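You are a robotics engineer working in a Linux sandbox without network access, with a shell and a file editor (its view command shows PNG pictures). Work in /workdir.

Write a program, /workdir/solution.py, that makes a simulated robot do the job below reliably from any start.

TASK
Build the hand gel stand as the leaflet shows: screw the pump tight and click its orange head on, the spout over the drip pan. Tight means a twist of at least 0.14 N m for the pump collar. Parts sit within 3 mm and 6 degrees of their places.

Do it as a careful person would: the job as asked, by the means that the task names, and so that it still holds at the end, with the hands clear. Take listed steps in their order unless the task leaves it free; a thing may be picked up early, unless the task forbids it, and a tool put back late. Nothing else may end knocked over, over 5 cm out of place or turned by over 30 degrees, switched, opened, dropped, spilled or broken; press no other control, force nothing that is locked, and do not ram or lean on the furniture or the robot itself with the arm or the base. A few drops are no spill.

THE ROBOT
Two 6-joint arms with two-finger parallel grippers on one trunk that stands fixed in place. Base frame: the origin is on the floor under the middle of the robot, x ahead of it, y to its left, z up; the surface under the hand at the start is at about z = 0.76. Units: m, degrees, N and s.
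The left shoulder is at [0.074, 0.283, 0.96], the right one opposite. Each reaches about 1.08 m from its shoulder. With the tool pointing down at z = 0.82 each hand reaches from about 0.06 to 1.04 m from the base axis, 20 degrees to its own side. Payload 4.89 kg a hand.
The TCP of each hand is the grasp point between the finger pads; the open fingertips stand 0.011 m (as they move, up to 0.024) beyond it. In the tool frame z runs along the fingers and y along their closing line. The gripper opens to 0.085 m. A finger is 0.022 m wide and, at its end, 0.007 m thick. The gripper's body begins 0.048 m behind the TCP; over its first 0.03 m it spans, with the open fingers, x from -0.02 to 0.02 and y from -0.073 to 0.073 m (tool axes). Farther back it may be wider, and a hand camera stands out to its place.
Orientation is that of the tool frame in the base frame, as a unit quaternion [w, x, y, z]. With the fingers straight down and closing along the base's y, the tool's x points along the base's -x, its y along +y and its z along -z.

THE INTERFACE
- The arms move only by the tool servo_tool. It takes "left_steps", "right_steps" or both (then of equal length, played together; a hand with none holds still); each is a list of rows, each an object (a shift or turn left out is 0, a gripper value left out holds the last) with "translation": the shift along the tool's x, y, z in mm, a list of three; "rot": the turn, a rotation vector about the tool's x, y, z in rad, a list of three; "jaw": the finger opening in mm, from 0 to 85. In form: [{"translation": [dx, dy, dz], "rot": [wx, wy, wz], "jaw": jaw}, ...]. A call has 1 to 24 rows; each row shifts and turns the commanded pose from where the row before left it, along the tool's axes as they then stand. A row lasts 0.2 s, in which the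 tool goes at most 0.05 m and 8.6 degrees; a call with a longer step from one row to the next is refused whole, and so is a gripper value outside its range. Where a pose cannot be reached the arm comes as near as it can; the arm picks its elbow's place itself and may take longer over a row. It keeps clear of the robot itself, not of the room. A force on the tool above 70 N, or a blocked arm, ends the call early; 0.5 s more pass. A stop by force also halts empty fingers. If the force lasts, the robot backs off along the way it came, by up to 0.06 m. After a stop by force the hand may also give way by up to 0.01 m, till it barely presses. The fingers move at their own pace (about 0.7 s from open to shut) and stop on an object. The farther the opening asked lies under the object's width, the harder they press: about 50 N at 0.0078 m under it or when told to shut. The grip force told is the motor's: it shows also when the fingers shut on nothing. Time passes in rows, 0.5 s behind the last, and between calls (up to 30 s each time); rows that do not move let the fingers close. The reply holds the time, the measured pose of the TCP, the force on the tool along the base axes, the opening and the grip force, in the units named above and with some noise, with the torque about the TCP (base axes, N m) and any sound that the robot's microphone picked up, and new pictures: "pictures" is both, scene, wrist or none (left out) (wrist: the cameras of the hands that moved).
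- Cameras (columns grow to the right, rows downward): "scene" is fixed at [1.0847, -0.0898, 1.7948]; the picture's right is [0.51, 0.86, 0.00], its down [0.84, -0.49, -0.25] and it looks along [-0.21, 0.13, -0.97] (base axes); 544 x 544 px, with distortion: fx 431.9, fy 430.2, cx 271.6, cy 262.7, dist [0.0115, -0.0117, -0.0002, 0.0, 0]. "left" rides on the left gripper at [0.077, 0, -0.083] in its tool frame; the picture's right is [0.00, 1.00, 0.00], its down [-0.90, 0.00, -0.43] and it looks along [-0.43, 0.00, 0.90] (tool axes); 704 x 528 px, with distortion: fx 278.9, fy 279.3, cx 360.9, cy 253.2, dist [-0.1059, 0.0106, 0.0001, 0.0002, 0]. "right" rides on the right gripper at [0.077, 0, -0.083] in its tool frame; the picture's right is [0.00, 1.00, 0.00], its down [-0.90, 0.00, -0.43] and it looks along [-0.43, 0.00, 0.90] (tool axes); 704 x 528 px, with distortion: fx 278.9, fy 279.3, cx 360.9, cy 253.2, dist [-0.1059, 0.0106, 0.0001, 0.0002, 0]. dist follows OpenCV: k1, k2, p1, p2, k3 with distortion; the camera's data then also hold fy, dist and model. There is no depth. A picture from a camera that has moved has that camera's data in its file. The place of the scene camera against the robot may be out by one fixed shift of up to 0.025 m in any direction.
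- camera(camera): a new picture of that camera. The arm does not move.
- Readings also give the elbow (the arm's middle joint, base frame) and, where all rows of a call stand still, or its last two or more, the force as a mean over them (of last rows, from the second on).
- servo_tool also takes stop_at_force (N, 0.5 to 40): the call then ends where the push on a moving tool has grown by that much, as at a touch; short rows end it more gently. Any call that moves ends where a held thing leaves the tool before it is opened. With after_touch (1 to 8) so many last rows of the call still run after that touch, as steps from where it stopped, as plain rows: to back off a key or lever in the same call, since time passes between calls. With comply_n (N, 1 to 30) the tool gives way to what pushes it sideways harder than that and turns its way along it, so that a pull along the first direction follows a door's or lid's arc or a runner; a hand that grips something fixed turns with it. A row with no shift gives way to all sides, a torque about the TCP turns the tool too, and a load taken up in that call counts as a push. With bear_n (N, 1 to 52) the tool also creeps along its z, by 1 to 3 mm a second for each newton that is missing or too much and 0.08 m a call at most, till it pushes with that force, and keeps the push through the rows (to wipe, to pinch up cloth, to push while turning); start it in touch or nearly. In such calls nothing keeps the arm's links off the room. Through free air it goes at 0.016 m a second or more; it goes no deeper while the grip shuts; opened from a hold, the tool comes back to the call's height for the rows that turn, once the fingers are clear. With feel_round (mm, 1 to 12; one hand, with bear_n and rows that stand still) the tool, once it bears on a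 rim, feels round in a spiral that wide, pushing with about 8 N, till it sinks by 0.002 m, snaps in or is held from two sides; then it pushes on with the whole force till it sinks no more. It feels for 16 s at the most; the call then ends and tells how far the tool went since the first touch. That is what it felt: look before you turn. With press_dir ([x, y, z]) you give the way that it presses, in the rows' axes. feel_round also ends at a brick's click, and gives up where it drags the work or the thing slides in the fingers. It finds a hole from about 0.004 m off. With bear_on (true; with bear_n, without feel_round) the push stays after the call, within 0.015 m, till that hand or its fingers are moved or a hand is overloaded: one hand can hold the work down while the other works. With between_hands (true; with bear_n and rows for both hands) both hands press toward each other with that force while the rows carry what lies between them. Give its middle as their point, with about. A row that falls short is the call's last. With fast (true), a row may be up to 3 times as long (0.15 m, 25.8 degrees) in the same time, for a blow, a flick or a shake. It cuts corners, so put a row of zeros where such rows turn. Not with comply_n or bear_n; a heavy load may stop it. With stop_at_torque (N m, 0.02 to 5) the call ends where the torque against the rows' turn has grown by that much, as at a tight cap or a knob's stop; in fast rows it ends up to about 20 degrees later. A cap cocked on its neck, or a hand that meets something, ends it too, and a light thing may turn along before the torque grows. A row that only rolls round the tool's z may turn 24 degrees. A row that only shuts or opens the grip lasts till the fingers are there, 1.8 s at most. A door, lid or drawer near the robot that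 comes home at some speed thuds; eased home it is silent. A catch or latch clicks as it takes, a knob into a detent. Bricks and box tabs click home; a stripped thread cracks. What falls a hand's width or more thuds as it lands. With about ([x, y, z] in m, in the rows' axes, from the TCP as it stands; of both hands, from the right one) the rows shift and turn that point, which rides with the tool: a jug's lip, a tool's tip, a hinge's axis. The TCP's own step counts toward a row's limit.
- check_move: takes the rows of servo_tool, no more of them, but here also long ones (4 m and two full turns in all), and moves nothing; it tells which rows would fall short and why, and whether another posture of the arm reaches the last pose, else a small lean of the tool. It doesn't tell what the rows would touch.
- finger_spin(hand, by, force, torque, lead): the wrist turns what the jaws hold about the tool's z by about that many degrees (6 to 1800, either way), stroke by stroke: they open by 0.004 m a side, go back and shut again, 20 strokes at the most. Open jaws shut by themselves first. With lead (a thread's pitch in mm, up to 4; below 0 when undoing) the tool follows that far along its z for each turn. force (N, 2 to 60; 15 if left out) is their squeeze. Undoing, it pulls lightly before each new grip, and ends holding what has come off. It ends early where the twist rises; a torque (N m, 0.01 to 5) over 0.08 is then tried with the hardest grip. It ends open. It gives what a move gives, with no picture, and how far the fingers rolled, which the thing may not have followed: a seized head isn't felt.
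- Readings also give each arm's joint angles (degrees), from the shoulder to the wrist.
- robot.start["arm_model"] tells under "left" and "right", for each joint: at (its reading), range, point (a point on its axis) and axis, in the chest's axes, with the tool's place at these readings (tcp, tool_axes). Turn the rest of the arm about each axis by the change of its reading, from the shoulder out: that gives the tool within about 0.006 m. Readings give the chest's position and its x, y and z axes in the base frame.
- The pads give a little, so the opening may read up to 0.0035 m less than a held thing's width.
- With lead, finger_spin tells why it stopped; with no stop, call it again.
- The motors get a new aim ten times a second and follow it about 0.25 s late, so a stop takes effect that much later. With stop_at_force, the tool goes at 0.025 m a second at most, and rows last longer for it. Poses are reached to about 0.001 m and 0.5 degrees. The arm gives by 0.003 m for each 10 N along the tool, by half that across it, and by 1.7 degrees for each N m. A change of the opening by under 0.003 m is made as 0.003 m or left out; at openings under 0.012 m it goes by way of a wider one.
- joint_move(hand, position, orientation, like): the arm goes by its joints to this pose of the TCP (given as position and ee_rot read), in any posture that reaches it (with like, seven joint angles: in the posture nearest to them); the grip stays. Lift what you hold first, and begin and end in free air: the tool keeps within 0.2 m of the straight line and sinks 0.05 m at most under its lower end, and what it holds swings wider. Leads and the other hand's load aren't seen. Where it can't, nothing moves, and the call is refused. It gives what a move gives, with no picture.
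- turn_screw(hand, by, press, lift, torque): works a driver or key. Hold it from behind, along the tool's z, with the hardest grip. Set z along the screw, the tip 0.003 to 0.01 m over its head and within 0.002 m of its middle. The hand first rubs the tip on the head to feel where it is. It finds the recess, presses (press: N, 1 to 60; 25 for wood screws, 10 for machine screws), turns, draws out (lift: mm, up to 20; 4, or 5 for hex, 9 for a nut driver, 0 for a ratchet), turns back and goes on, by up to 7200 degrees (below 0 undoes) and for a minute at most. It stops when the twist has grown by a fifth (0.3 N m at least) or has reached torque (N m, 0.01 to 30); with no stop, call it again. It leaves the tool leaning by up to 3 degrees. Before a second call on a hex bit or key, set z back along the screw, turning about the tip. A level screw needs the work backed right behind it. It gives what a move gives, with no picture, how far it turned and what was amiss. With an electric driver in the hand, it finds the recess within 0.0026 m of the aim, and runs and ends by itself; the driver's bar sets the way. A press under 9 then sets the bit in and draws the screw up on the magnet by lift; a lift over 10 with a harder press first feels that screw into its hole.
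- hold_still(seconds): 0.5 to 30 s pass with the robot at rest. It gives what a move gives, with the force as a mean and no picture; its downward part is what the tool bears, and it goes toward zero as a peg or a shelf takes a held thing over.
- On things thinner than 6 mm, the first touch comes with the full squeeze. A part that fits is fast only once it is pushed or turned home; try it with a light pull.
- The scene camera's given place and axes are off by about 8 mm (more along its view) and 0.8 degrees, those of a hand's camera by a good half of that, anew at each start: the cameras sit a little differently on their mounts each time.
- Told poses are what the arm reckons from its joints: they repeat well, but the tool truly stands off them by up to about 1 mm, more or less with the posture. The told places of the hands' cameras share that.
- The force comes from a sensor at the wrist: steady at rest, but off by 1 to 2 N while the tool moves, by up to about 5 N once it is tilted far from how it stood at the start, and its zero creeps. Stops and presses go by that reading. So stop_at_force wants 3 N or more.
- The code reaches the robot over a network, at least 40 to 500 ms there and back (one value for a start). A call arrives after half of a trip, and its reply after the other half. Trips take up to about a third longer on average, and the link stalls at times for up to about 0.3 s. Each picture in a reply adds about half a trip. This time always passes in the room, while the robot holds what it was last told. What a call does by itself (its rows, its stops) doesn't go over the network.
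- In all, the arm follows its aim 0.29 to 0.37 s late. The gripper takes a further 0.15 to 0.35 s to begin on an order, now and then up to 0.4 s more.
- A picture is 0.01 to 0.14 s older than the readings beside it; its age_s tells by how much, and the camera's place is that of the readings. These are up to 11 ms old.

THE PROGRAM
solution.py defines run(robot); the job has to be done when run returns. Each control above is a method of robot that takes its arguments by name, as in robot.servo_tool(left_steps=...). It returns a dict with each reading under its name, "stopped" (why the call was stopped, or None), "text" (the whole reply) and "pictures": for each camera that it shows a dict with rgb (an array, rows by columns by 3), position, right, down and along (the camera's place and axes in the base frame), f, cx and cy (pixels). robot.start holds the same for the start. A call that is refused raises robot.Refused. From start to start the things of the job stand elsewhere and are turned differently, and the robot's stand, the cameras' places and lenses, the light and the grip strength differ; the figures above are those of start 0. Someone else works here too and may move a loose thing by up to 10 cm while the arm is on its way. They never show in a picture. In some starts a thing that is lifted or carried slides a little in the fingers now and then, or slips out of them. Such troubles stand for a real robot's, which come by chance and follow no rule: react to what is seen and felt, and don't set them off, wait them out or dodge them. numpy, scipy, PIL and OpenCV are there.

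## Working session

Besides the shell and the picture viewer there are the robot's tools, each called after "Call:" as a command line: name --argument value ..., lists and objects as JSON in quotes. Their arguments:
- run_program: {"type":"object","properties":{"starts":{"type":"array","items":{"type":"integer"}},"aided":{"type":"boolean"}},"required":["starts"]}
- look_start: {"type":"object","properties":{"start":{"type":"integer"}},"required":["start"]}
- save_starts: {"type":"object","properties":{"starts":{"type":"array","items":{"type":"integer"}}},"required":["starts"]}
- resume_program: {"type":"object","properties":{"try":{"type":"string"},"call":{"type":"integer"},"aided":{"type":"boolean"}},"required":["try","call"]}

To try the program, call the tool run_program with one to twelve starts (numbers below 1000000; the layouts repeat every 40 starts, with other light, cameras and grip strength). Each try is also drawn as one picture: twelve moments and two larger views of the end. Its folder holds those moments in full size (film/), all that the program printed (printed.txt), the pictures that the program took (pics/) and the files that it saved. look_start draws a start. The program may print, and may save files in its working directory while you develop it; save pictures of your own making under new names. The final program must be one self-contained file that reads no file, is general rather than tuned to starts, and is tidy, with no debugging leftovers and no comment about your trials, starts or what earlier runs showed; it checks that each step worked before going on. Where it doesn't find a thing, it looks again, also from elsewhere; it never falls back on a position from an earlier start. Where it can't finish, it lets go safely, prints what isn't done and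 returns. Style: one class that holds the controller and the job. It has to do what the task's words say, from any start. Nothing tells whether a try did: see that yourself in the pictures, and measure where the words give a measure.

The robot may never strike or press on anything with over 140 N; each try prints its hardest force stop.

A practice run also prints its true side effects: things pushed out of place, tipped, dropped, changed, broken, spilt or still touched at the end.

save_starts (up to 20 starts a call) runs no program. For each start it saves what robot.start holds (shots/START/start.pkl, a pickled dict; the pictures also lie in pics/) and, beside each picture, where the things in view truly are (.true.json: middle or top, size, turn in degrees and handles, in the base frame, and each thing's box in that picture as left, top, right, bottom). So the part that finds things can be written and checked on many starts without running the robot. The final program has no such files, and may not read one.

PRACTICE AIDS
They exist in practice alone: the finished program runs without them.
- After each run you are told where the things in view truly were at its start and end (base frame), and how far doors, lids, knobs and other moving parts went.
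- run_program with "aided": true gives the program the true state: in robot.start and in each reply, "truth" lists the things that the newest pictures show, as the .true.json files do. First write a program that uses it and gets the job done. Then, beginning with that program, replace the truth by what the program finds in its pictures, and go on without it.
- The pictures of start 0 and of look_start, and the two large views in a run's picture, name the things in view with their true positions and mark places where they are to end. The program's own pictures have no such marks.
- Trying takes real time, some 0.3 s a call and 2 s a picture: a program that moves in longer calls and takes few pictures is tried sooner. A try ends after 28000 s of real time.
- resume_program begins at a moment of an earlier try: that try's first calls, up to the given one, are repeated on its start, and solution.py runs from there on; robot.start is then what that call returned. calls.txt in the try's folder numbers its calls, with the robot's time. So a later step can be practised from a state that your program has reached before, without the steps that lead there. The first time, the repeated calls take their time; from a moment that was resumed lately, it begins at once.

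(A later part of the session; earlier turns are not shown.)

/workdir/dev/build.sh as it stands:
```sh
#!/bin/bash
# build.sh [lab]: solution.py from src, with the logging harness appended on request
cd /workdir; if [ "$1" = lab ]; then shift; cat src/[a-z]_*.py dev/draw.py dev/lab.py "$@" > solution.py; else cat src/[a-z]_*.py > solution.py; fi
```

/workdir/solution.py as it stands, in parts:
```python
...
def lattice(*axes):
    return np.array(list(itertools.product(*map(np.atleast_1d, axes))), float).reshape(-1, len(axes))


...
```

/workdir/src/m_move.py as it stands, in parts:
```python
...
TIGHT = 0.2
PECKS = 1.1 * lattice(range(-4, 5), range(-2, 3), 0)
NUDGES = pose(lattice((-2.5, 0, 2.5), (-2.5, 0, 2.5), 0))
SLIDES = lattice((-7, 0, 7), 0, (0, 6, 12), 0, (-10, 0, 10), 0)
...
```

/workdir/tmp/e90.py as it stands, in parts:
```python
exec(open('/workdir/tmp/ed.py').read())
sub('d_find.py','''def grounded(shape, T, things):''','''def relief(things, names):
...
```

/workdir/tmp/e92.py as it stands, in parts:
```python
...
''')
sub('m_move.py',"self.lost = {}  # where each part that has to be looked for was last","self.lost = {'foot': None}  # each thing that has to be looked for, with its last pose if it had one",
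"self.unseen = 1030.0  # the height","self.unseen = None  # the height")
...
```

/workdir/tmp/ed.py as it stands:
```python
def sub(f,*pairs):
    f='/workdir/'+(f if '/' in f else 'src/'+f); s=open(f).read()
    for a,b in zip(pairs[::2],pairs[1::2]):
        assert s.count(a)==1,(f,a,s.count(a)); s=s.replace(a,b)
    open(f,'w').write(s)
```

View /workdir/tmp/o.png

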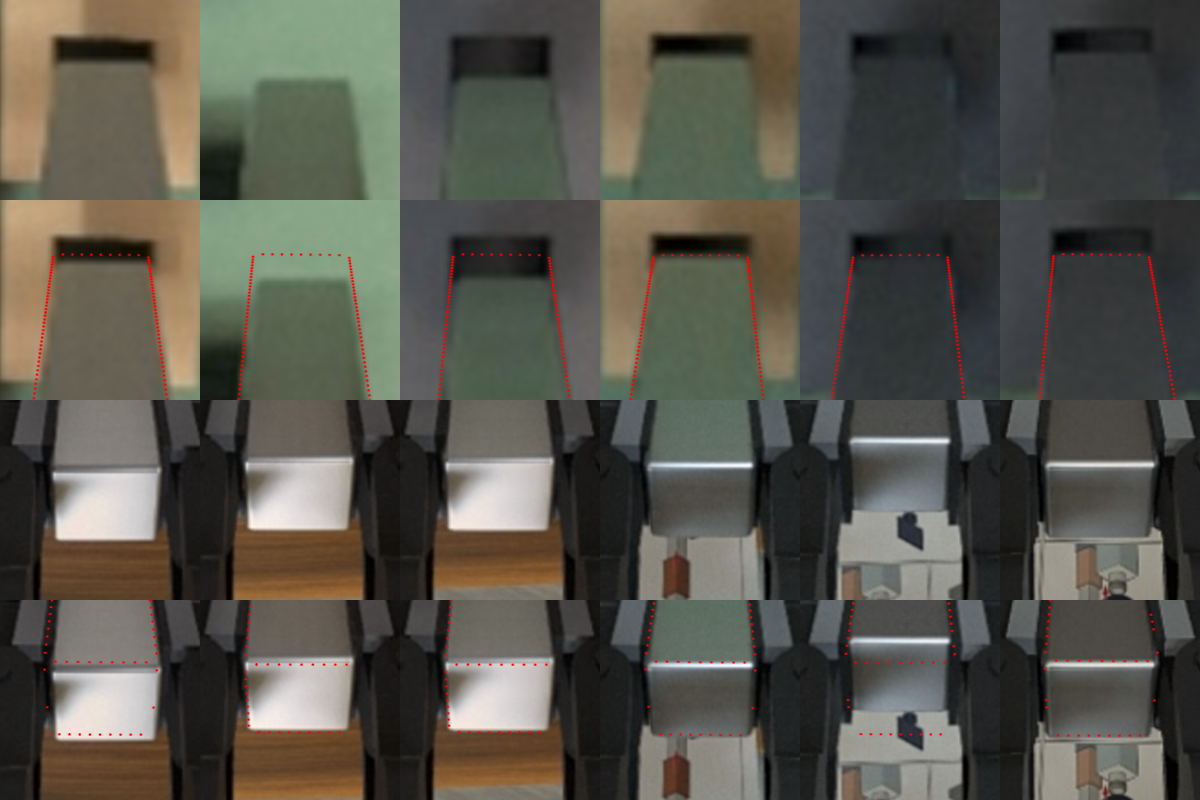

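```bash
cd /workdir && python - <<'E'
exec(open('/workdir/tmp/ed.py').read())
sub('m_move.py',"PECKS = 1.1 * lattice(range(-4, 5), range(-2, 3), 0)\n","PECKS = 1.1 * lattice(range(-5, 6), range(-2, 3), 0)\n")
E
dev/build.sh && cp solution.py tmp/final_v2.py && sed -n 1,30p solution.py && awk 'length>120' solution.py; python -m pyflakes solution.py 2>&1 | head; grep -n -i "truth\|open(\|pickle\|debug\|trial\|run 0\|layout" solution.py; grep -c "" solution.py
```

```text
"""Builds the hand gel stand: finds the parts with the cameras, fits them in the leaflet's order, screws the pump
tight and clicks its head on.  Lengths are in mm, angles in degrees, poses are 4 x 4 matrices in the base frame."""
import collections
import contextlib
import functools
import itertools
from types import SimpleNamespace

import cv2
import numpy as np
from numpy.linalg import inv, norm
from scipy.ndimage import gaussian_filter1d, map_coordinates
from scipy.sparse.csgraph import dijkstra
from scipy.spatial.transform import Rotation

# ---------------------------------------------------------------------------------------------------- geometry
X, Y, Z = np.eye(3)


def pose(position=(0, 0, 0), rotation=np.eye(3)):
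    position, rotation = np.asarray(position, float), np.asarray(rotation, float)
    T = np.zeros(np.broadcast_shapes(position.shape[:-1], rotation.shape[:-2]) + (4, 4))
    T[..., :3, :3], T[..., :3, 3], T[..., 3, 3] = rotation, position, 1
    return T


def twist(step):
    """The pose for a shift (first three numbers) and a rotation vector (last three)."""
    step = np.asarray(step, float)
    rotation = Rotation.from_rotvec(step[..., 3:].reshape(-1, 3), degrees=True).as_matrix()
python3.13: No module named pyflakes
1974
```

Call:
run_program --starts '[140,141,142,143,144,145,146,147,148,149,150,151]'

```text
start 140: the program ran to its end; ended at 1610 s after 686 calls; force stops 0; side effects: none; picture: runs/055_start140/film.png
truly, at the start (base frame, m): drip pan middle [0.946, -0.262, 0.77], turned -60.0 degrees; drip grid middle [0.747, -0.314, 0.785], turned -154.0 degrees; square post middle [0.645, -0.18, 0.866], turned 90.0 degrees; bottle cradle middle [0.955, -0.01, 0.775], turned 79.0 degrees; spacer sleeve middle [0.652, -0.23, 0.799], turned 175.0 degrees; empty refill bottle middle [0.688, 0.382, 0.802], turned -9.0 degrees; neck ring middle [0.937, 0.104, 0.77], turned 157.0 degrees; hand gel sign middle [0.611, 0.219, 0.816], turned 133.0 degrees; pump collar middle [0.583, -0.004, 0.777], turned 47.0 degrees; pump head middle [0.77, 0.151, 0.78], turned 171.0 degrees; gel stand leaflet middle [0.399, -0.016, 0.893], turned 91.0 degrees; green parts board middle [0.74, -0.03, 0.808], turned 90.0 degrees; gel stand foot middle [0.757, -0.03, 0.783], turned 90.0 degrees
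truly, at the end (base frame, m): drip pan middle [0.808, -0.031, 0.798], turned -90.0 degrees; drip grid middle [0.809, -0.032, 0.806], turned -90.0 degrees; square post middle [0.69, -0.03, 0.871], turned 89.0 degrees; bottle cradle middle [0.724, -0.03, 0.81], turned 89.0 degrees; spacer sleeve middle [0.69, -0.03, 0.853], turned 90.0 degrees; empty refill bottle middle [0.745, -0.03, 0.85], turned 178.0 degrees; neck ring middle [0.723, -0.03, 0.891], turned 89.0 degrees; hand gel sign middle [0.69, -0.03, 0.989], turned 90.0 degrees; pump collar middle [0.745, -0.03, 0.871], turned 102.0 degrees; pump head middle [0.763, -0.03, 0.931], turned 89.0 degrees; spray bottle middle [0.37, 0.69, 0.895], turned -70.0 degrees; wet wipe pack middle [0.637, -0.668, 0.834], turned 2.0 degrees
truly, parts that move: kitchen scale tare button slides from 0 (shut) to 2 (open) mm: -0 at the start, -0 to -0 on the way, -0 at the end
At the grid: the grid is not in the hand.
All parts of the stand are fitted.

start 141: the program ran to its end; ended at 1705 s after 637 calls; force stops 0; side effects: none; picture: runs/055_start141/film.png
truly, at the start (base frame, m): drip pan middle [0.774, -0.248, 0.781], turned 8.0 degrees; drip grid middle [0.582, -0.467, 0.78], turned 82.0 degrees; square post middle [0.645, -0.28, 0.866], turned 90.0 degrees; bottle cradle middle [0.927, -0.233, 0.775], turned -179.0 degrees; spacer sleeve middle [0.715, -0.327, 0.799], turned 111.0 degrees; empty refill bottle middle [0.75, 0.02, 0.826], turned 94.0 degrees; neck ring middle [0.794, 0.141, 0.781], turned -79.0 degrees; hand gel sign middle [0.544, 0.028, 0.792], turned -94.0 degrees; pump collar middle [0.678, -0.008, 0.788], turned -35.0 degrees; pump head middle [0.932,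 -0.049, 0.769], turned -177.0 degrees; kitchen scale middle [0.71, 0.35, 0.769], turned 90.0 degrees; gel stand leaflet middle [0.417, -0.157, 0.893], turned 86.0 degrees; kitchen scale tare button middle [0.796, 0.405, 0.779], slid to -0.0 (shut 0.0, open 0.002); green parts board middle [0.74, -0.13, 0.808], turned 90.0 degrees; gel stand foot middle [0.757, -0.13, 0.783], turned 90.0 degrees
truly, at the end (base frame, m): drip pan middle [0.808, -0.129, 0.798], turned -90.0 degrees; drip grid middle [0.807, -0.129, 0.806], turned -91.0 degrees; square post middle [0.69, -0.13, 0.871], turned 89.0 degrees; bottle cradle middle [0.725, -0.129, 0.81], turned 90.0 degrees; spacer sleeve middle [0.69, -0.13, 0.853], turned -90.0 degrees; empty refill bottle middle [0.746, -0.129, 0.85], turned -1.0 degrees; neck ring middle [0.723, -0.13, 0.891], turned 90.0 degrees; hand gel sign middle [0.69, -0.129, 0.989], turned 89.0 degrees; pump collar middle [0.746, -0.129, 0.871], turned 75.0 degrees; pump head middle [0.764, -0.129, 0.931], turned 91.0 degrees
truly, parts that move: kitchen scale tare button slides from 0 (shut) to 2 (open) mm: -0 at the start, -0 to -0 on the way, -0 at the end
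At the pan: the pan is not in the hand.
All parts of the stand are fitted.

start 142: the program ran to its end; ended at 1457 s after 545 calls; force stops 0; side effects: none; picture: runs/055_start142/film.png
truly, at the start (base frame, m): drip pan middle [0.569, 0.21, 0.781], turned -176.0 degrees; drip grid middle [0.744, 0.275, 0.785], turned -12.0 degrees; square post middle [0.805, 0.13, 0.866], turned -90.0 degrees; bottle cradle middle [0.594, 0.126, 0.786], turned -99.0 degrees; spacer sleeve middle [0.912, 0.281, 0.774], turned -87.0 degrees; empty refill bottle middle [0.912, -0.221, 0.788], turned 126.0 degrees; neck ring middle [0.666, -0.282, 0.781], turned 150.0 degrees; hand gel sign middle [0.805, -0.285, 0.816], turned -90.0 degrees; pump collar middle [0.731, 0.118, 0.788], turned 161.0 degrees; pump head middle [0.521, -0.131, 0.769], turned -35.0 degrees; wet wipe pack middle [0.602, 0.509, 0.836], turned -7.0 degrees; gel stand foot middle [0.693, -0.02, 0.783], turned -90.0 degrees; wet wipe pack middle [0.692, 0.565, 0.876], turned -87.0 degrees; green parts board middle [0.71, -0.02, 0.808], turned -90.0 degrees; wet wipe pack middle [0.708, 0.462, 0.785], turned -4.0 degrees; travel wipe sachet middle [0.453, 0.538, 0.815], turned -78.0 degrees
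truly, at the end (base frame, m): drip pan middle [0.642, -0.02, 0.798], turned -90.0 degrees; drip grid middle [0.642, -0.021, 0.806], turned -89.0 degrees; square post middle [0.76, -0.02, 0.871], turned -91.0 degrees; bottle cradle middle [0.726, -0.02, 0.81], turned -91.0 degrees; spacer sleeve middle [0.76, -0.021, 0.853], turned 179.0 degrees; empty refill bottle middle [0.705, -0.02, 0.85], turned 89.0 degrees; neck ring middle [0.728, -0.02, 0.891], turned -90.0 degrees; hand gel sign middle [0.76, -0.02, 0.989], turned 90.0 degrees; pump collar middle [0.705, -0.02, 0.871], turned -98.0 degrees; pump head middle [0.687, -0.02, 0.931], turned -90.0 degrees; travel wipe sachet middle [0.453, 0.538, 0.815], turned -78.0 degrees; wet wipe pack middle [0.602, 0.509, 0.836], turned -7.0 degrees; wet wipe pack middle [0.434, 0.488, 0.785], turned -40.0 degrees; wet wipe pack middle [0.597, 0.648, 0.834], turned -165.0 degrees; wet wipe pack middle [0.514, 0.559, 0.785], turned -37.0 degrees; wet wipe pack middle [0.692, 0.565, 0.876], turned -87.0 degrees
truly, parts that move: kitchen scale tare button slides from 0 (shut) to 2 (open) mm: -0 at the start, -0 to -0 on the way, -0 at the end; spray bottle trigger turns from 0 (shut) to 20 (open) degrees: -0 at the start, -0 to -0 on the way, -0 at the end
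All parts of the stand are fitted.

start 143: the program ran to its end; ended at 1546 s after 554 calls; force stops 0; side effects: none; picture: runs/055_start143/film.png
truly, at the start (base frame, m): drip pan middle [0.512, 0.088, 0.77], turned -89.0 degrees; drip grid middle [0.713, 0.15, 0.785], turned 112.0 degrees; square post middle [0.805, 0.13, 0.866], turned -90.0 degrees; bottle cradle middle [0.52, -0.088, 0.782], turned 100.0 degrees; spacer sleeve middle [0.752, 0.315, 0.799], turned 159.0 degrees; empty refill bottle middle [0.696, -0.154, 0.826], turned 15.0 degrees; neck ring middle [0.611, -0.344, 0.781], turned -92.0 degrees; hand gel sign middle [0.843, -0.087, 0.816], turned -120.0 degrees; pump collar middle [0.872, 0.007, 0.777], turned -168.0 degrees; pump head middle [0.603, -0.171, 0.78], turned 85.0 degrees; wet wipe pack middle [0.602, 0.509, 0.836], turned -7.0 degrees; wet wipe pack middle [0.692, 0.565, 0.876], turned -87.0 degrees; wet wipe pack middle [0.708, 0.462, 0.785], turned -4.0 degrees; travel wipe sachet middle [0.453, 0.538, 0.815], turned -78.0 degrees; wet wipe pack middle [0.434, 0.488, 0.785], turned -40.0 degrees; wet wipe pack middle [0.514, 0.559, 0.785], turned -37.0 degrees
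truly, at the end (base frame, m): drip pan middle [0.642, -0.02, 0.798], turned -89.0 degrees; drip grid middle [0.643, -0.02, 0.806], turned 91.0 degrees; square post middle [0.76, -0.02, 0.871], turned -90.0 degrees; bottle cradle middle [0.725, -0.021, 0.81], turned -90.0 degrees; spacer sleeve middle [0.76, -0.021, 0.853], turned -180.0 degrees; empty refill bottle middle [0.704, -0.021, 0.85], turned -2.0 degrees; neck ring middle [0.727, -0.021, 0.891], turned -90.0 degrees; hand gel sign middle [0.76, -0.02, 0.989], turned -91.0 degrees; pump collar middle [0.704, -0.021, 0.871], turned 150.0 degrees; pump head middle [0.686, -0.021, 0.931], turned -89.0 degrees; travel wipe sachet middle [0.453, 0.538, 0.815], turned -78.0 degrees; wet wipe pack middle [0.602, 0.509, 0.836], turned -7.0 degrees; wet wipe pack middle [0.434, 0.488, 0.785], turned -40.0 degrees; wet wipe pack middle [0.597, 0.648, 0.834], turned -165.0 degrees; wet wipe pack middle [0.514, 0.559, 0.785], turned -37.0 degrees; wet wipe pack middle [0.692, 0.565, 0.876], turned -87.0 degrees
truly, parts that move: kitchen scale tare button slides from 0 (shut) to 2 (open) mm: -0 at the start, -0 to -0 on the way, -0 at the end
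At the grid: the grid has been moved.
All parts of the stand are fitted.

start 144: the program ran to its end; ended at 1715 s after 587 calls; force stops 0; side effects: none; picture: runs/055_start144/film.png
truly, at the start (base frame, m): drip pan middle [0.825, -0.44, 0.781], turned -90.0 degrees; drip grid middle [0.574, -0.422, 0.78], turned 109.0 degrees; square post middle [0.645, -0.28, 0.866], turned 90.0 degrees; bottle cradle middle [0.831, -0.282, 0.786], turned -4.0 degrees; spacer sleeve middle [0.699, -0.365, 0.799], turned 166.0 degrees; empty refill bottle middle [0.754, 0.032, 0.826], turned -153.0 degrees; neck ring middle [0.754, 0.2, 0.781], turned -130.0 degrees; hand gel sign middle [0.599, 0.138, 0.816], turned 11.0 degrees; pump collar middle [0.581, 0.043, 0.788], turned 45.0 degrees; pump head middle [0.883, 0.064, 0.78], turned -152.0 degrees; gel stand leaflet middle [0.411, -0.141, 0.893], turned 89.0 degrees; green parts board middle [0.74, -0.13, 0.808], turned 90.0 degrees; kitchen scale middle [0.71, 0.35, 0.769], turned 90.0 degrees; gel stand foot middle [0.757, -0.13, 0.783], turned 90.0 degrees; wet wipe pack middle [0.742, -0.612, 0.785], turned 176.0 degrees; wet wipe pack middle [0.758, -0.715, 0.876], turned 93.0 degrees
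truly, at the end (base frame, m): drip pan middle [0.808, -0.13, 0.798], turned 90.0 degrees; drip grid middle [0.807, -0.13, 0.806], turned -90.0 degrees; square post middle [0.69, -0.13, 0.871], turned 90.0 degrees; bottle cradle middle [0.724, -0.129, 0.81], turned 90.0 degrees; spacer sleeve middle [0.69, -0.13, 0.853], turned -90.0 degrees; empty refill bottle middle [0.746, -0.129, 0.85], turned 180.0 degrees; neck ring middle [0.722, -0.13, 0.891], turned 90.0 degrees; hand gel sign middle [0.689, -0.129, 0.989], turned -90.0 degrees; pump collar middle [0.746, -0.129, 0.871], turned 122.0 degrees; pump head middle [0.763, -0.129, 0.931], turned 89.0 degrees
truly, parts that move: kitchen scale tare button slides from 0 (shut) to 2 (open) mm: -0 at the start, -0 to -0 on the way, -0 at the end
At the ring: the ring is not in the hand.
At the sign: the sign is not in the hand.
All parts of the stand are fitted.

start 145: the program ran to its end; ended at 1884 s after 760 calls; force stops 0; side effects: none; picture: runs/055_start145/film.png
truly, at the start (base frame, m): drip pan middle [0.936, -0.252, 0.781], turned -59.0 degrees; drip grid middle [0.721, -0.293, 0.785], turned 174.0 degrees; square post middle [0.695, -0.23, 0.866], turned 90.0 degrees; bottle cradle middle [0.975, 0.0, 0.782], turned 156.0 degrees; spacer sleeve middle [0.59, -0.403, 0.774], turned 92.0 degrees; empty refill bottle middle [0.73, 0.258, 0.826], turned 18.0 degrees; neck ring middle [0.987, 0.123, 0.776], turned 108.0 degrees; hand gel sign middle [0.55, 0.158, 0.771], turned -85.0 degrees; pump collar middle [0.595, -0.078, 0.776], turned -177.0 degrees; pump head middle [0.841, 0.156, 0.78], turned 63.0 degrees; gel stand leaflet middle [0.475, -0.152, 0.893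], turned 88.0 degrees; wet wipe pack middle [0.792, -0.562, 0.785], turned 176.0 degrees; wet wipe pack middle [0.808, -0.665, 0.876], turned 93.0 degrees; wet wipe pack middle [0.687, -0.718, 0.834], turned 2.0 degrees; green parts board middle [0.79, -0.08, 0.808], turned 90.0 degrees; wet wipe pack middle [0.898, -0.609, 0.836], turned 173.0 degrees
truly, at the end (base frame, m): drip pan middle [0.858, -0.08, 0.798], turned -90.0 degrees; drip grid middle [0.858, -0.081, 0.806], turned 90.0 degrees; square post middle [0.74, -0.08, 0.871], turned 90.0 degrees; bottle cradle middle [0.774, -0.081, 0.81], turned 89.0 degrees; spacer sleeve middle [0.74, -0.08, 0.853], turned 179.0 degrees; empty refill bottle middle [0.796, -0.081, 0.85], turned 89.0 degrees; neck ring middle [0.772, -0.08, 0.891], turned 90.0 degrees; hand gel sign middle [0.74, -0.08, 0.989], turned 89.0 degrees; pump collar middle [0.796, -0.081, 0.871], turned 116.0 degrees; pump head middle [0.814, -0.081, 0.931], turned 90.0 degrees; spray bottle middle [0.42, 0.64, 0.895], turned -70.0 degrees
truly, parts that move: kitchen scale tare button slides from 0 (shut) to 2 (open) mm: -0 at the start, -0 to -0 on the way, -0 at the end
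The ring does not go in.
At the head: the head does not sit in the hand as it should.
At the sign: the sign is not in the hand.
All parts of the stand are fitted.

start 146: the program ran to its end; ended at 2032 s after 749 calls; force stops 0; side effects: none; picture: runs/055_start146/film.png
truly, at the start (base frame, m): drip pan middle [0.919, -0.148, 0.781], turned -31.0 degrees; drip grid middle [0.668, -0.198, 0.78], turned -106.0 degrees; square post middle [0.745, -0.08, 0.866], turned 90.0 degrees; bottle cradle middle [0.901, -0.046, 0.786], turned -93.0 degrees; spacer sleeve middle [0.829, -0.226, 0.799], turned -6.0 degrees; empty refill bottle middle [0.857, 0.182, 0.826], turned 82.0 degrees; neck ring middle [0.888, 0.351, 0.781], turned 41.0 degrees; hand gel sign middle [0.643, 0.214, 0.786], turned -90.0 degrees; pump collar middle [0.684, -0.028, 0.776], turned -37.0 degrees; pump head middle [0.926, 0.234, 0.78], turned -9.0 degrees; gel stand leaflet middle [0.52, 0.11, 0.893], turned 90.0 degrees; wet wipe pack middle [0.842, -0.412, 0.785], turned 176.0 degrees; wet wipe pack middle [0.858, -0.515, 0.876], turned 93.0 degrees; wet wipe pack middle [0.737, -0.568, 0.834], turned 2.0 degrees
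truly, at the end (base frame, m): drip pan middle [0.908, 0.07, 0.798], turned 90.0 degrees; drip grid middle [0.909, 0.07, 0.806], turned -91.0 degrees; square post middle [0.79, 0.07, 0.871], turned 89.0 degrees; bottle cradle middle [0.824, 0.069, 0.81], turned 88.0 degrees; spacer sleeve middle [0.79, 0.07, 0.853], turned -1.0 degrees; empty refill bottle middle [0.846, 0.069, 0.85], turned 88.0 degrees; neck ring middle [0.823, 0.07, 0.891], turned 90.0 degrees; hand gel sign middle [0.79, 0.07, 0.989], turned -90.0 degrees; pump collar middle [0.846, 0.069, 0.871], turned 162.0 degrees; pump head middle [0.864, 0.069, 0.931], turned 90.0 degrees; spray bottle middle [0.47, 0.79, 0.895], turned -70.0 degrees
truly, parts that move: kitchen scale tare button slides from 0 (shut) to 2 (open) mm: -0 at the start, -0 to -0 on the way, -0 at the end
At the ring: the ring is not in the hand.
All parts of the stand are fitted.

start 147: the program ran to its end; ended at 1758 s after 630 calls; force stops 0; side effects: none; picture: runs/055_start147/film.png
truly, at the start (base frame, m): drip pan middle [0.666, 0.236, 0.781], turned 87.0 degrees; drip grid middle [0.758, 0.34, 0.78], turned 94.0 degrees; square post middle [0.855, 0.18, 0.866], turned -90.0 degrees; bottle cradle middle [0.563, 0.037, 0.78], turned 161.0 degrees; spacer sleeve middle [0.933, 0.329, 0.788], turned -21.0 degrees; empty refill bottle middle [0.74, -0.091, 0.826], turned -177.0 degrees; neck ring middle [0.699, -0.274, 0.781], turned -179.0 degrees; hand gel sign middle [0.873, -0.168, 0.816], turned -142.0 degrees; pump collar middle [0.885, -0.049, 0.788], turned -88.0 degrees; pump head middle [0.569, -0.101, 0.769], turned -30.0 degrees; wet wipe pack middle [0.652, 0.559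, 0.836], turned -7.0 degrees; wet wipe pack middle [0.484, 0.538, 0.785], turned -40.0 degrees; travel wipe sachet middle [0.503, 0.588, 0.815], turned -78.0 degrees
truly, at the end (base frame, m): drip pan middle [0.692, 0.03, 0.798], turned 90.0 degrees; drip grid middle [0.692, 0.029, 0.806], turned -90.0 degrees; square post middle [0.81, 0.029, 0.871], turned -91.0 degrees; bottle cradle middle [0.775, 0.03, 0.81], turned -90.0 degrees; spacer sleeve middle [0.81, 0.029, 0.853], turned -90.0 degrees; empty refill bottle middle [0.753, 0.029, 0.85], turned 180.0 degrees; neck ring middle [0.778, 0.03, 0.891], turned -91.0 degrees; hand gel sign middle [0.81, 0.029, 0.989], turned -91.0 degrees; pump collar middle [0.753, 0.029, 0.871], turned -114.0 degrees; pump head middle [0.735, 0.029, 0.931], turned -90.0 degrees; travel wipe sachet middle [0.503, 0.588, 0.815], turned -78.0 degrees; wet wipe pack middle [0.484, 0.538, 0.785], turned -40.0 degrees; wet wipe pack middle [0.652, 0.559, 0.836], turned -7.0 degrees
truly, parts that move: kitchen scale tare button slides from 0 (shut) to 2 (open) mm: -0 at the start, -0 to -0 on the way, -0 at the end
At the pan: the pan is not in the hand.
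All parts of the stand are fitted.

start 148: the program ran to its end; ended at 1661 s after 655 calls; force stops 0; side effects: none; picture: runs/055_start148/film.png
truly, at the start (base frame, m): drip pan middle [0.939, -0.269, 0.781], turned -176.0 degrees; drip grid middle [0.766, -0.318, 0.78], turned 39.0 degrees; square post middle [0.695, -0.13, 0.866], turned 90.0 degrees; bottle cradle middle [0.983, -0.046, 0.78], turned -161.0 degrees; spacer sleeve middle [0.591, -0.24, 0.774], turned 122.0 degrees; empty refill bottle middle [0.802, 0.137, 0.826], turned -165.0 degrees; neck ring middle [0.867, 0.312, 0.781], turned -167.0 degrees; hand gel sign middle [0.655, 0.257, 0.816], turned 168.0 degrees; pump collar middle [0.658, -0.029, 0.788], turned 69.0 degrees; pump head middle [0.946, 0.127, 0.78], turned 157.0 degrees; gel stand leaflet middle [0.469, 0.039, 0.893], turned 93.0 degrees; green parts board middle [0.79, 0.02, 0.808], turned 90.0 degrees; gel stand foot middle [0.807, 0.02, 0.783], turned 90.0 degrees; wet wipe pack middle [0.687, -0.618, 0.834], turned 2.0 degrees; wet wipe pack middle [0.792, -0.462, 0.785], turned 176.0 degrees; wet wipe pack middle [0.808, -0.565, 0.876], turned 93.0 degrees
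truly, at the end (base frame, m): drip pan middle [0.858, 0.02, 0.798], turned -90.0 degrees; drip grid middle [0.859, 0.019, 0.806], turned -90.0 degrees; square post middle [0.74, 0.02, 0.871], turned 90.0 degrees; bottle cradle middle [0.775, 0.021, 0.81], turned 90.0 degrees; spacer sleeve middle [0.74, 0.021, 0.853], turned -180.0 degrees; empty refill bottle middle [0.796, 0.021, 0.85], turned 178.0 degrees; neck ring middle [0.773, 0.02, 0.891], turned 90.0 degrees; hand gel sign middle [0.74, 0.02, 0.989], turned 90.0 degrees; pump collar middle [0.796, 0.021, 0.871], turned -165.0 degrees; pump head middle [0.814, 0.021, 0.93], turned 90.0 degrees
truly, parts that move: kitchen scale tare button slides from 0 (shut) to 2 (open) mm: -0 at the start, -0 to -0 on the way, -0 at the end
At the cradle: room had to be made for the cradle.
At the pan: the pan is not in the hand.
All parts of the stand are fitted.

start 149: the program ran to its end; ended at 1341 s after 543 calls; force stops 0; side effects: none; picture: runs/055_start149/film.png
truly, at the start (base frame, m): drip pan middle [0.919, -0.364, 0.778], turned -26.0 degrees; drip grid middle [0.661, -0.462, 0.78], turned 42.0 degrees; square post middle [0.645, -0.28, 0.866], turned 90.0 degrees; bottle cradle middle [0.797, -0.485, 0.782], turned -108.0 degrees; spacer sleeve middle [0.646, -0.336, 0.799], turned -24.0 degrees; empty refill bottle middle [0.749, 0.287, 0.802], turned -100.0 degrees; neck ring middle [0.855, 0.094, 0.781], turned 103.0 degrees; hand gel sign middle [0.566, 0.087, 0.805], turned 99.0 degrees; pump collar middle [0.579, -0.081, 0.777], turned 0.0 degrees; pump head middle [0.896, -0.019, 0.78], turned 117.0 degrees; gel stand leaflet middle [0.42, -0.09, 0.893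], turned 90.0 degrees; wet wipe pack middle [0.742, -0.612, 0.785], turned 176.0 degrees; wet wipe pack middle [0.758, -0.714, 0.876], turned 93.0 degrees; wet wipe pack middle [0.638, -0.768, 0.834], turned 2.0 degrees
truly, at the end (base frame, m): drip pan middle [0.808, -0.13, 0.798], turned -90.0 degrees; drip grid middle [0.808, -0.13, 0.806], turned 89.0 degrees; square post middle [0.69, -0.13, 0.871], turned 89.0 degrees; bottle cradle middle [0.724, -0.13, 0.81], turned 89.0 degrees; spacer sleeve middle [0.69, -0.129, 0.853], turned -1.0 degrees; empty refill bottle middle [0.745, -0.13, 0.85], turned 88.0 degrees; neck ring middle [0.722, -0.13, 0.891], turned 90.0 degrees; hand gel sign middle [0.69, -0.13, 0.989], turned 89.0 degrees; pump collar middle [0.745, -0.13, 0.871], turned -11.0 degrees; pump head middle [0.763, -0.13, 0.93], turned 90.0 degrees; spray bottle middle [0.37, 0.59, 0.895], turned -70.0 degrees; sponge middle [0.53, 0.58, 0.776]
truly, parts that move: kitchen scale tare button slides from 0 (shut) to 2 (open) mm: -0 at the start, -0 to -0 on the way, -0 at the end
All parts of the stand are fitted.

start 150: the program ran to its end; ended at 1839 s after 732 calls; force stops 0; side effects: none; picture: runs/055_start150/film.png
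truly, at the start (base frame, m): drip pan middle [0.922, -0.018, 0.778], turned 175.0 degrees; drip grid middle [0.679, -0.228, 0.785], turned -179.0 degrees; square post middle [0.645, -0.18, 0.866], turned 90.0 degrees; bottle cradle middle [0.915, -0.167, 0.781], turned -2.0 degrees; spacer sleeve middle [0.603, -0.326, 0.799], turned -126.0 degrees; empty refill bottle middle [0.704, 0.287, 0.826], turned -116.0 degrees; neck ring middle [0.814, 0.241, 0.781], turned -75.0 degrees; hand gel sign middle [0.594, -0.103, 0.816], turned -145.0 degrees; pump collar middle [0.557, 0.144, 0.777], turned 63.0 degrees; pump head middle [0.921, 0.149, 0.769], turned -42.0 degrees; gel stand leaflet middle [0.42, 0.01, 0.893], turned 90.0 degrees; wet wipe pack middle [0.758, -0.614, 0.876], turned 93.0 degrees; wet wipe pack middle [0.742, -0.512, 0.785], turned 176.0 degrees; wet wipe pack middle [0.848, -0.559, 0.836], turned 173.0 degrees; wet wipe pack middle [0.638, -0.668, 0.834], turned 2.0 degrees; green parts board middle [0.74, -0.03, 0.808], turned 90.0 degrees
truly, at the end (base frame, m): drip pan middle [0.808, -0.03, 0.798], turned 90.0 degrees; drip grid middle [0.808, -0.029, 0.806], turned 90.0 degrees; square post middle [0.69, -0.029, 0.871], turned 90.0 degrees; bottle cradle middle [0.724, -0.029, 0.81], turned 90.0 degrees; spacer sleeve middle [0.69, -0.029, 0.853], turned 0.0 degrees; empty refill bottle middle [0.746, -0.029, 0.85], turned 178.0 degrees; neck ring middle [0.722, -0.029, 0.891], turned 90.0 degrees; hand gel sign middle [0.69, -0.029, 0.989], turned -90.0 degrees; pump collar middle [0.746, -0.029, 0.871], turned -45.0 degrees; pump head middle [0.763, -0.029, 0.931], turned 91.0 degrees
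truly, parts that move: kitchen scale tare button slides from 0 (shut) to 2 (open) mm: -0 at the start, -0 to -0 on the way, -0 at the end
At the head: the head is not in the hand.
All parts of the stand are fitted.

start 151: the program ran to its end; ended at 4870 s after 1487 calls; force stops 0; side effects: none; picture: runs/055_start151/film.png
truly, at the start (base frame, m): drip pan middle [0.848, -0.427, 0.781], turned 120.0 degrees; drip grid middle [0.644, -0.385, 0.78], turned 175.0 degrees; square post middle [0.695, -0.28, 0.866], turned 90.0 degrees; bottle cradle middle [0.983, -0.266, 0.781], turned 56.0 degrees; spacer sleeve middle [0.645, -0.448, 0.799], turned 95.0 degrees; empty refill bottle middle [0.792, -0.005, 0.826], turned -33.0 degrees; neck ring middle [0.835, 0.138, 0.781], turned -120.0 degrees; hand gel sign middle [0.65, 0.095, 0.816], turned -39.0 degrees; pump collar middle [0.67, -0.203, 0.788], turned 84.0 degrees; pump head middle [0.967, -0.145, 0.769], turned 13.0 degrees; gel stand leaflet middle [0.46, -0.105, 0.893], turned 89.0 degrees; green parts board middle [0.79, -0.13, 0.808], turned 90.0 degrees; gel stand foot middle [0.807, -0.13, 0.783], turned 90.0 degrees; wet wipe pack middle [0.688, -0.768, 0.834], turned 2.0 degrees; wet wipe pack middle [0.808, -0.714, 0.876], turned 93.0 degrees; wet wipe pack middle [0.792, -0.612, 0.785], turned 176.0 degrees
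truly, at the end (base frame, m): drip pan middle [0.858, -0.13, 0.798], turned -90.0 degrees; drip grid middle [0.644, -0.385, 0.78], turned 175.0 degrees; square post middle [0.695, -0.28, 0.866], turned 90.0 degrees; bottle cradle middle [0.983, -0.266, 0.781], turned 56.0 degrees; spacer sleeve middle [0.645, -0.448, 0.799], turned 95.0 degrees; empty refill bottle middle [0.792, -0.005, 0.826], turned -33.0 degrees; neck ring middle [0.835, 0.138, 0.781], turned -120.0 degrees; hand gel sign middle [0.65, 0.095, 0.816], turned -39.0 degrees; pump collar middle [0.423, -0.295, 0.776], turned 179.0 degrees; pump head middle [0.791, -0.301, 0.78], turned 135.0 degrees; spray bottle middle [0.42, 0.59, 0.895], turned -70.0 degrees
truly, parts that move: kitchen scale tare button slides from 0 (shut) to 2 (open) mm: -0 at the start, -0 to -0 on the way, -0 at the end; spray bottle trigger turns from 0 (shut) to 20 (open) degrees: -0 at the start, -0 to -0 on the way, -0 at the end
At the head: room had to be made for the head.
At the grid: not found: pump.
At the grid: not found: pump.
At the grid: not found: pump.
At the grid: not found: pump.
At the grid: not found: pump.
At the grid: not found: pump.
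At the grid: not found: pump.
At the grid: not found: pump.
At the grid: not found: pump.
At the grid: not found: pump.
At the grid: not found: pump.
At the grid: not found: pump.
At the grid: not found: pump.
At the grid: not found: pump.
Stopped: the grid could not be fitted.
Not fitted: grid, post, cradle, sleeve, bottle, ring, pump, head, sign.
```

```bash
cd /workdir; ls runs | tail -15; wc -l src/*.py solution.py; diff <(cat solution.py) tmp/final_v2.py && echo same
```

```text
054_start137
054_start138
054_start139
055_start140
055_start141
055_start142
055_start143
055_start144
055_start145
055_start146
055_start147
055_start148
055_start149
055_start150
055_start151
   290 src/a_model.py
   195 src/b_arm.py
   164 src/c_fit.py
   284 src/d_find.py
   202 src/m_move.py
    71 src/n_look.py
   142 src/o_search.py
   144 src/p_plan.py
   355 src/q_hand.py
   127 src/r_job.py
  1974 solution.py
  3948 total
same
```

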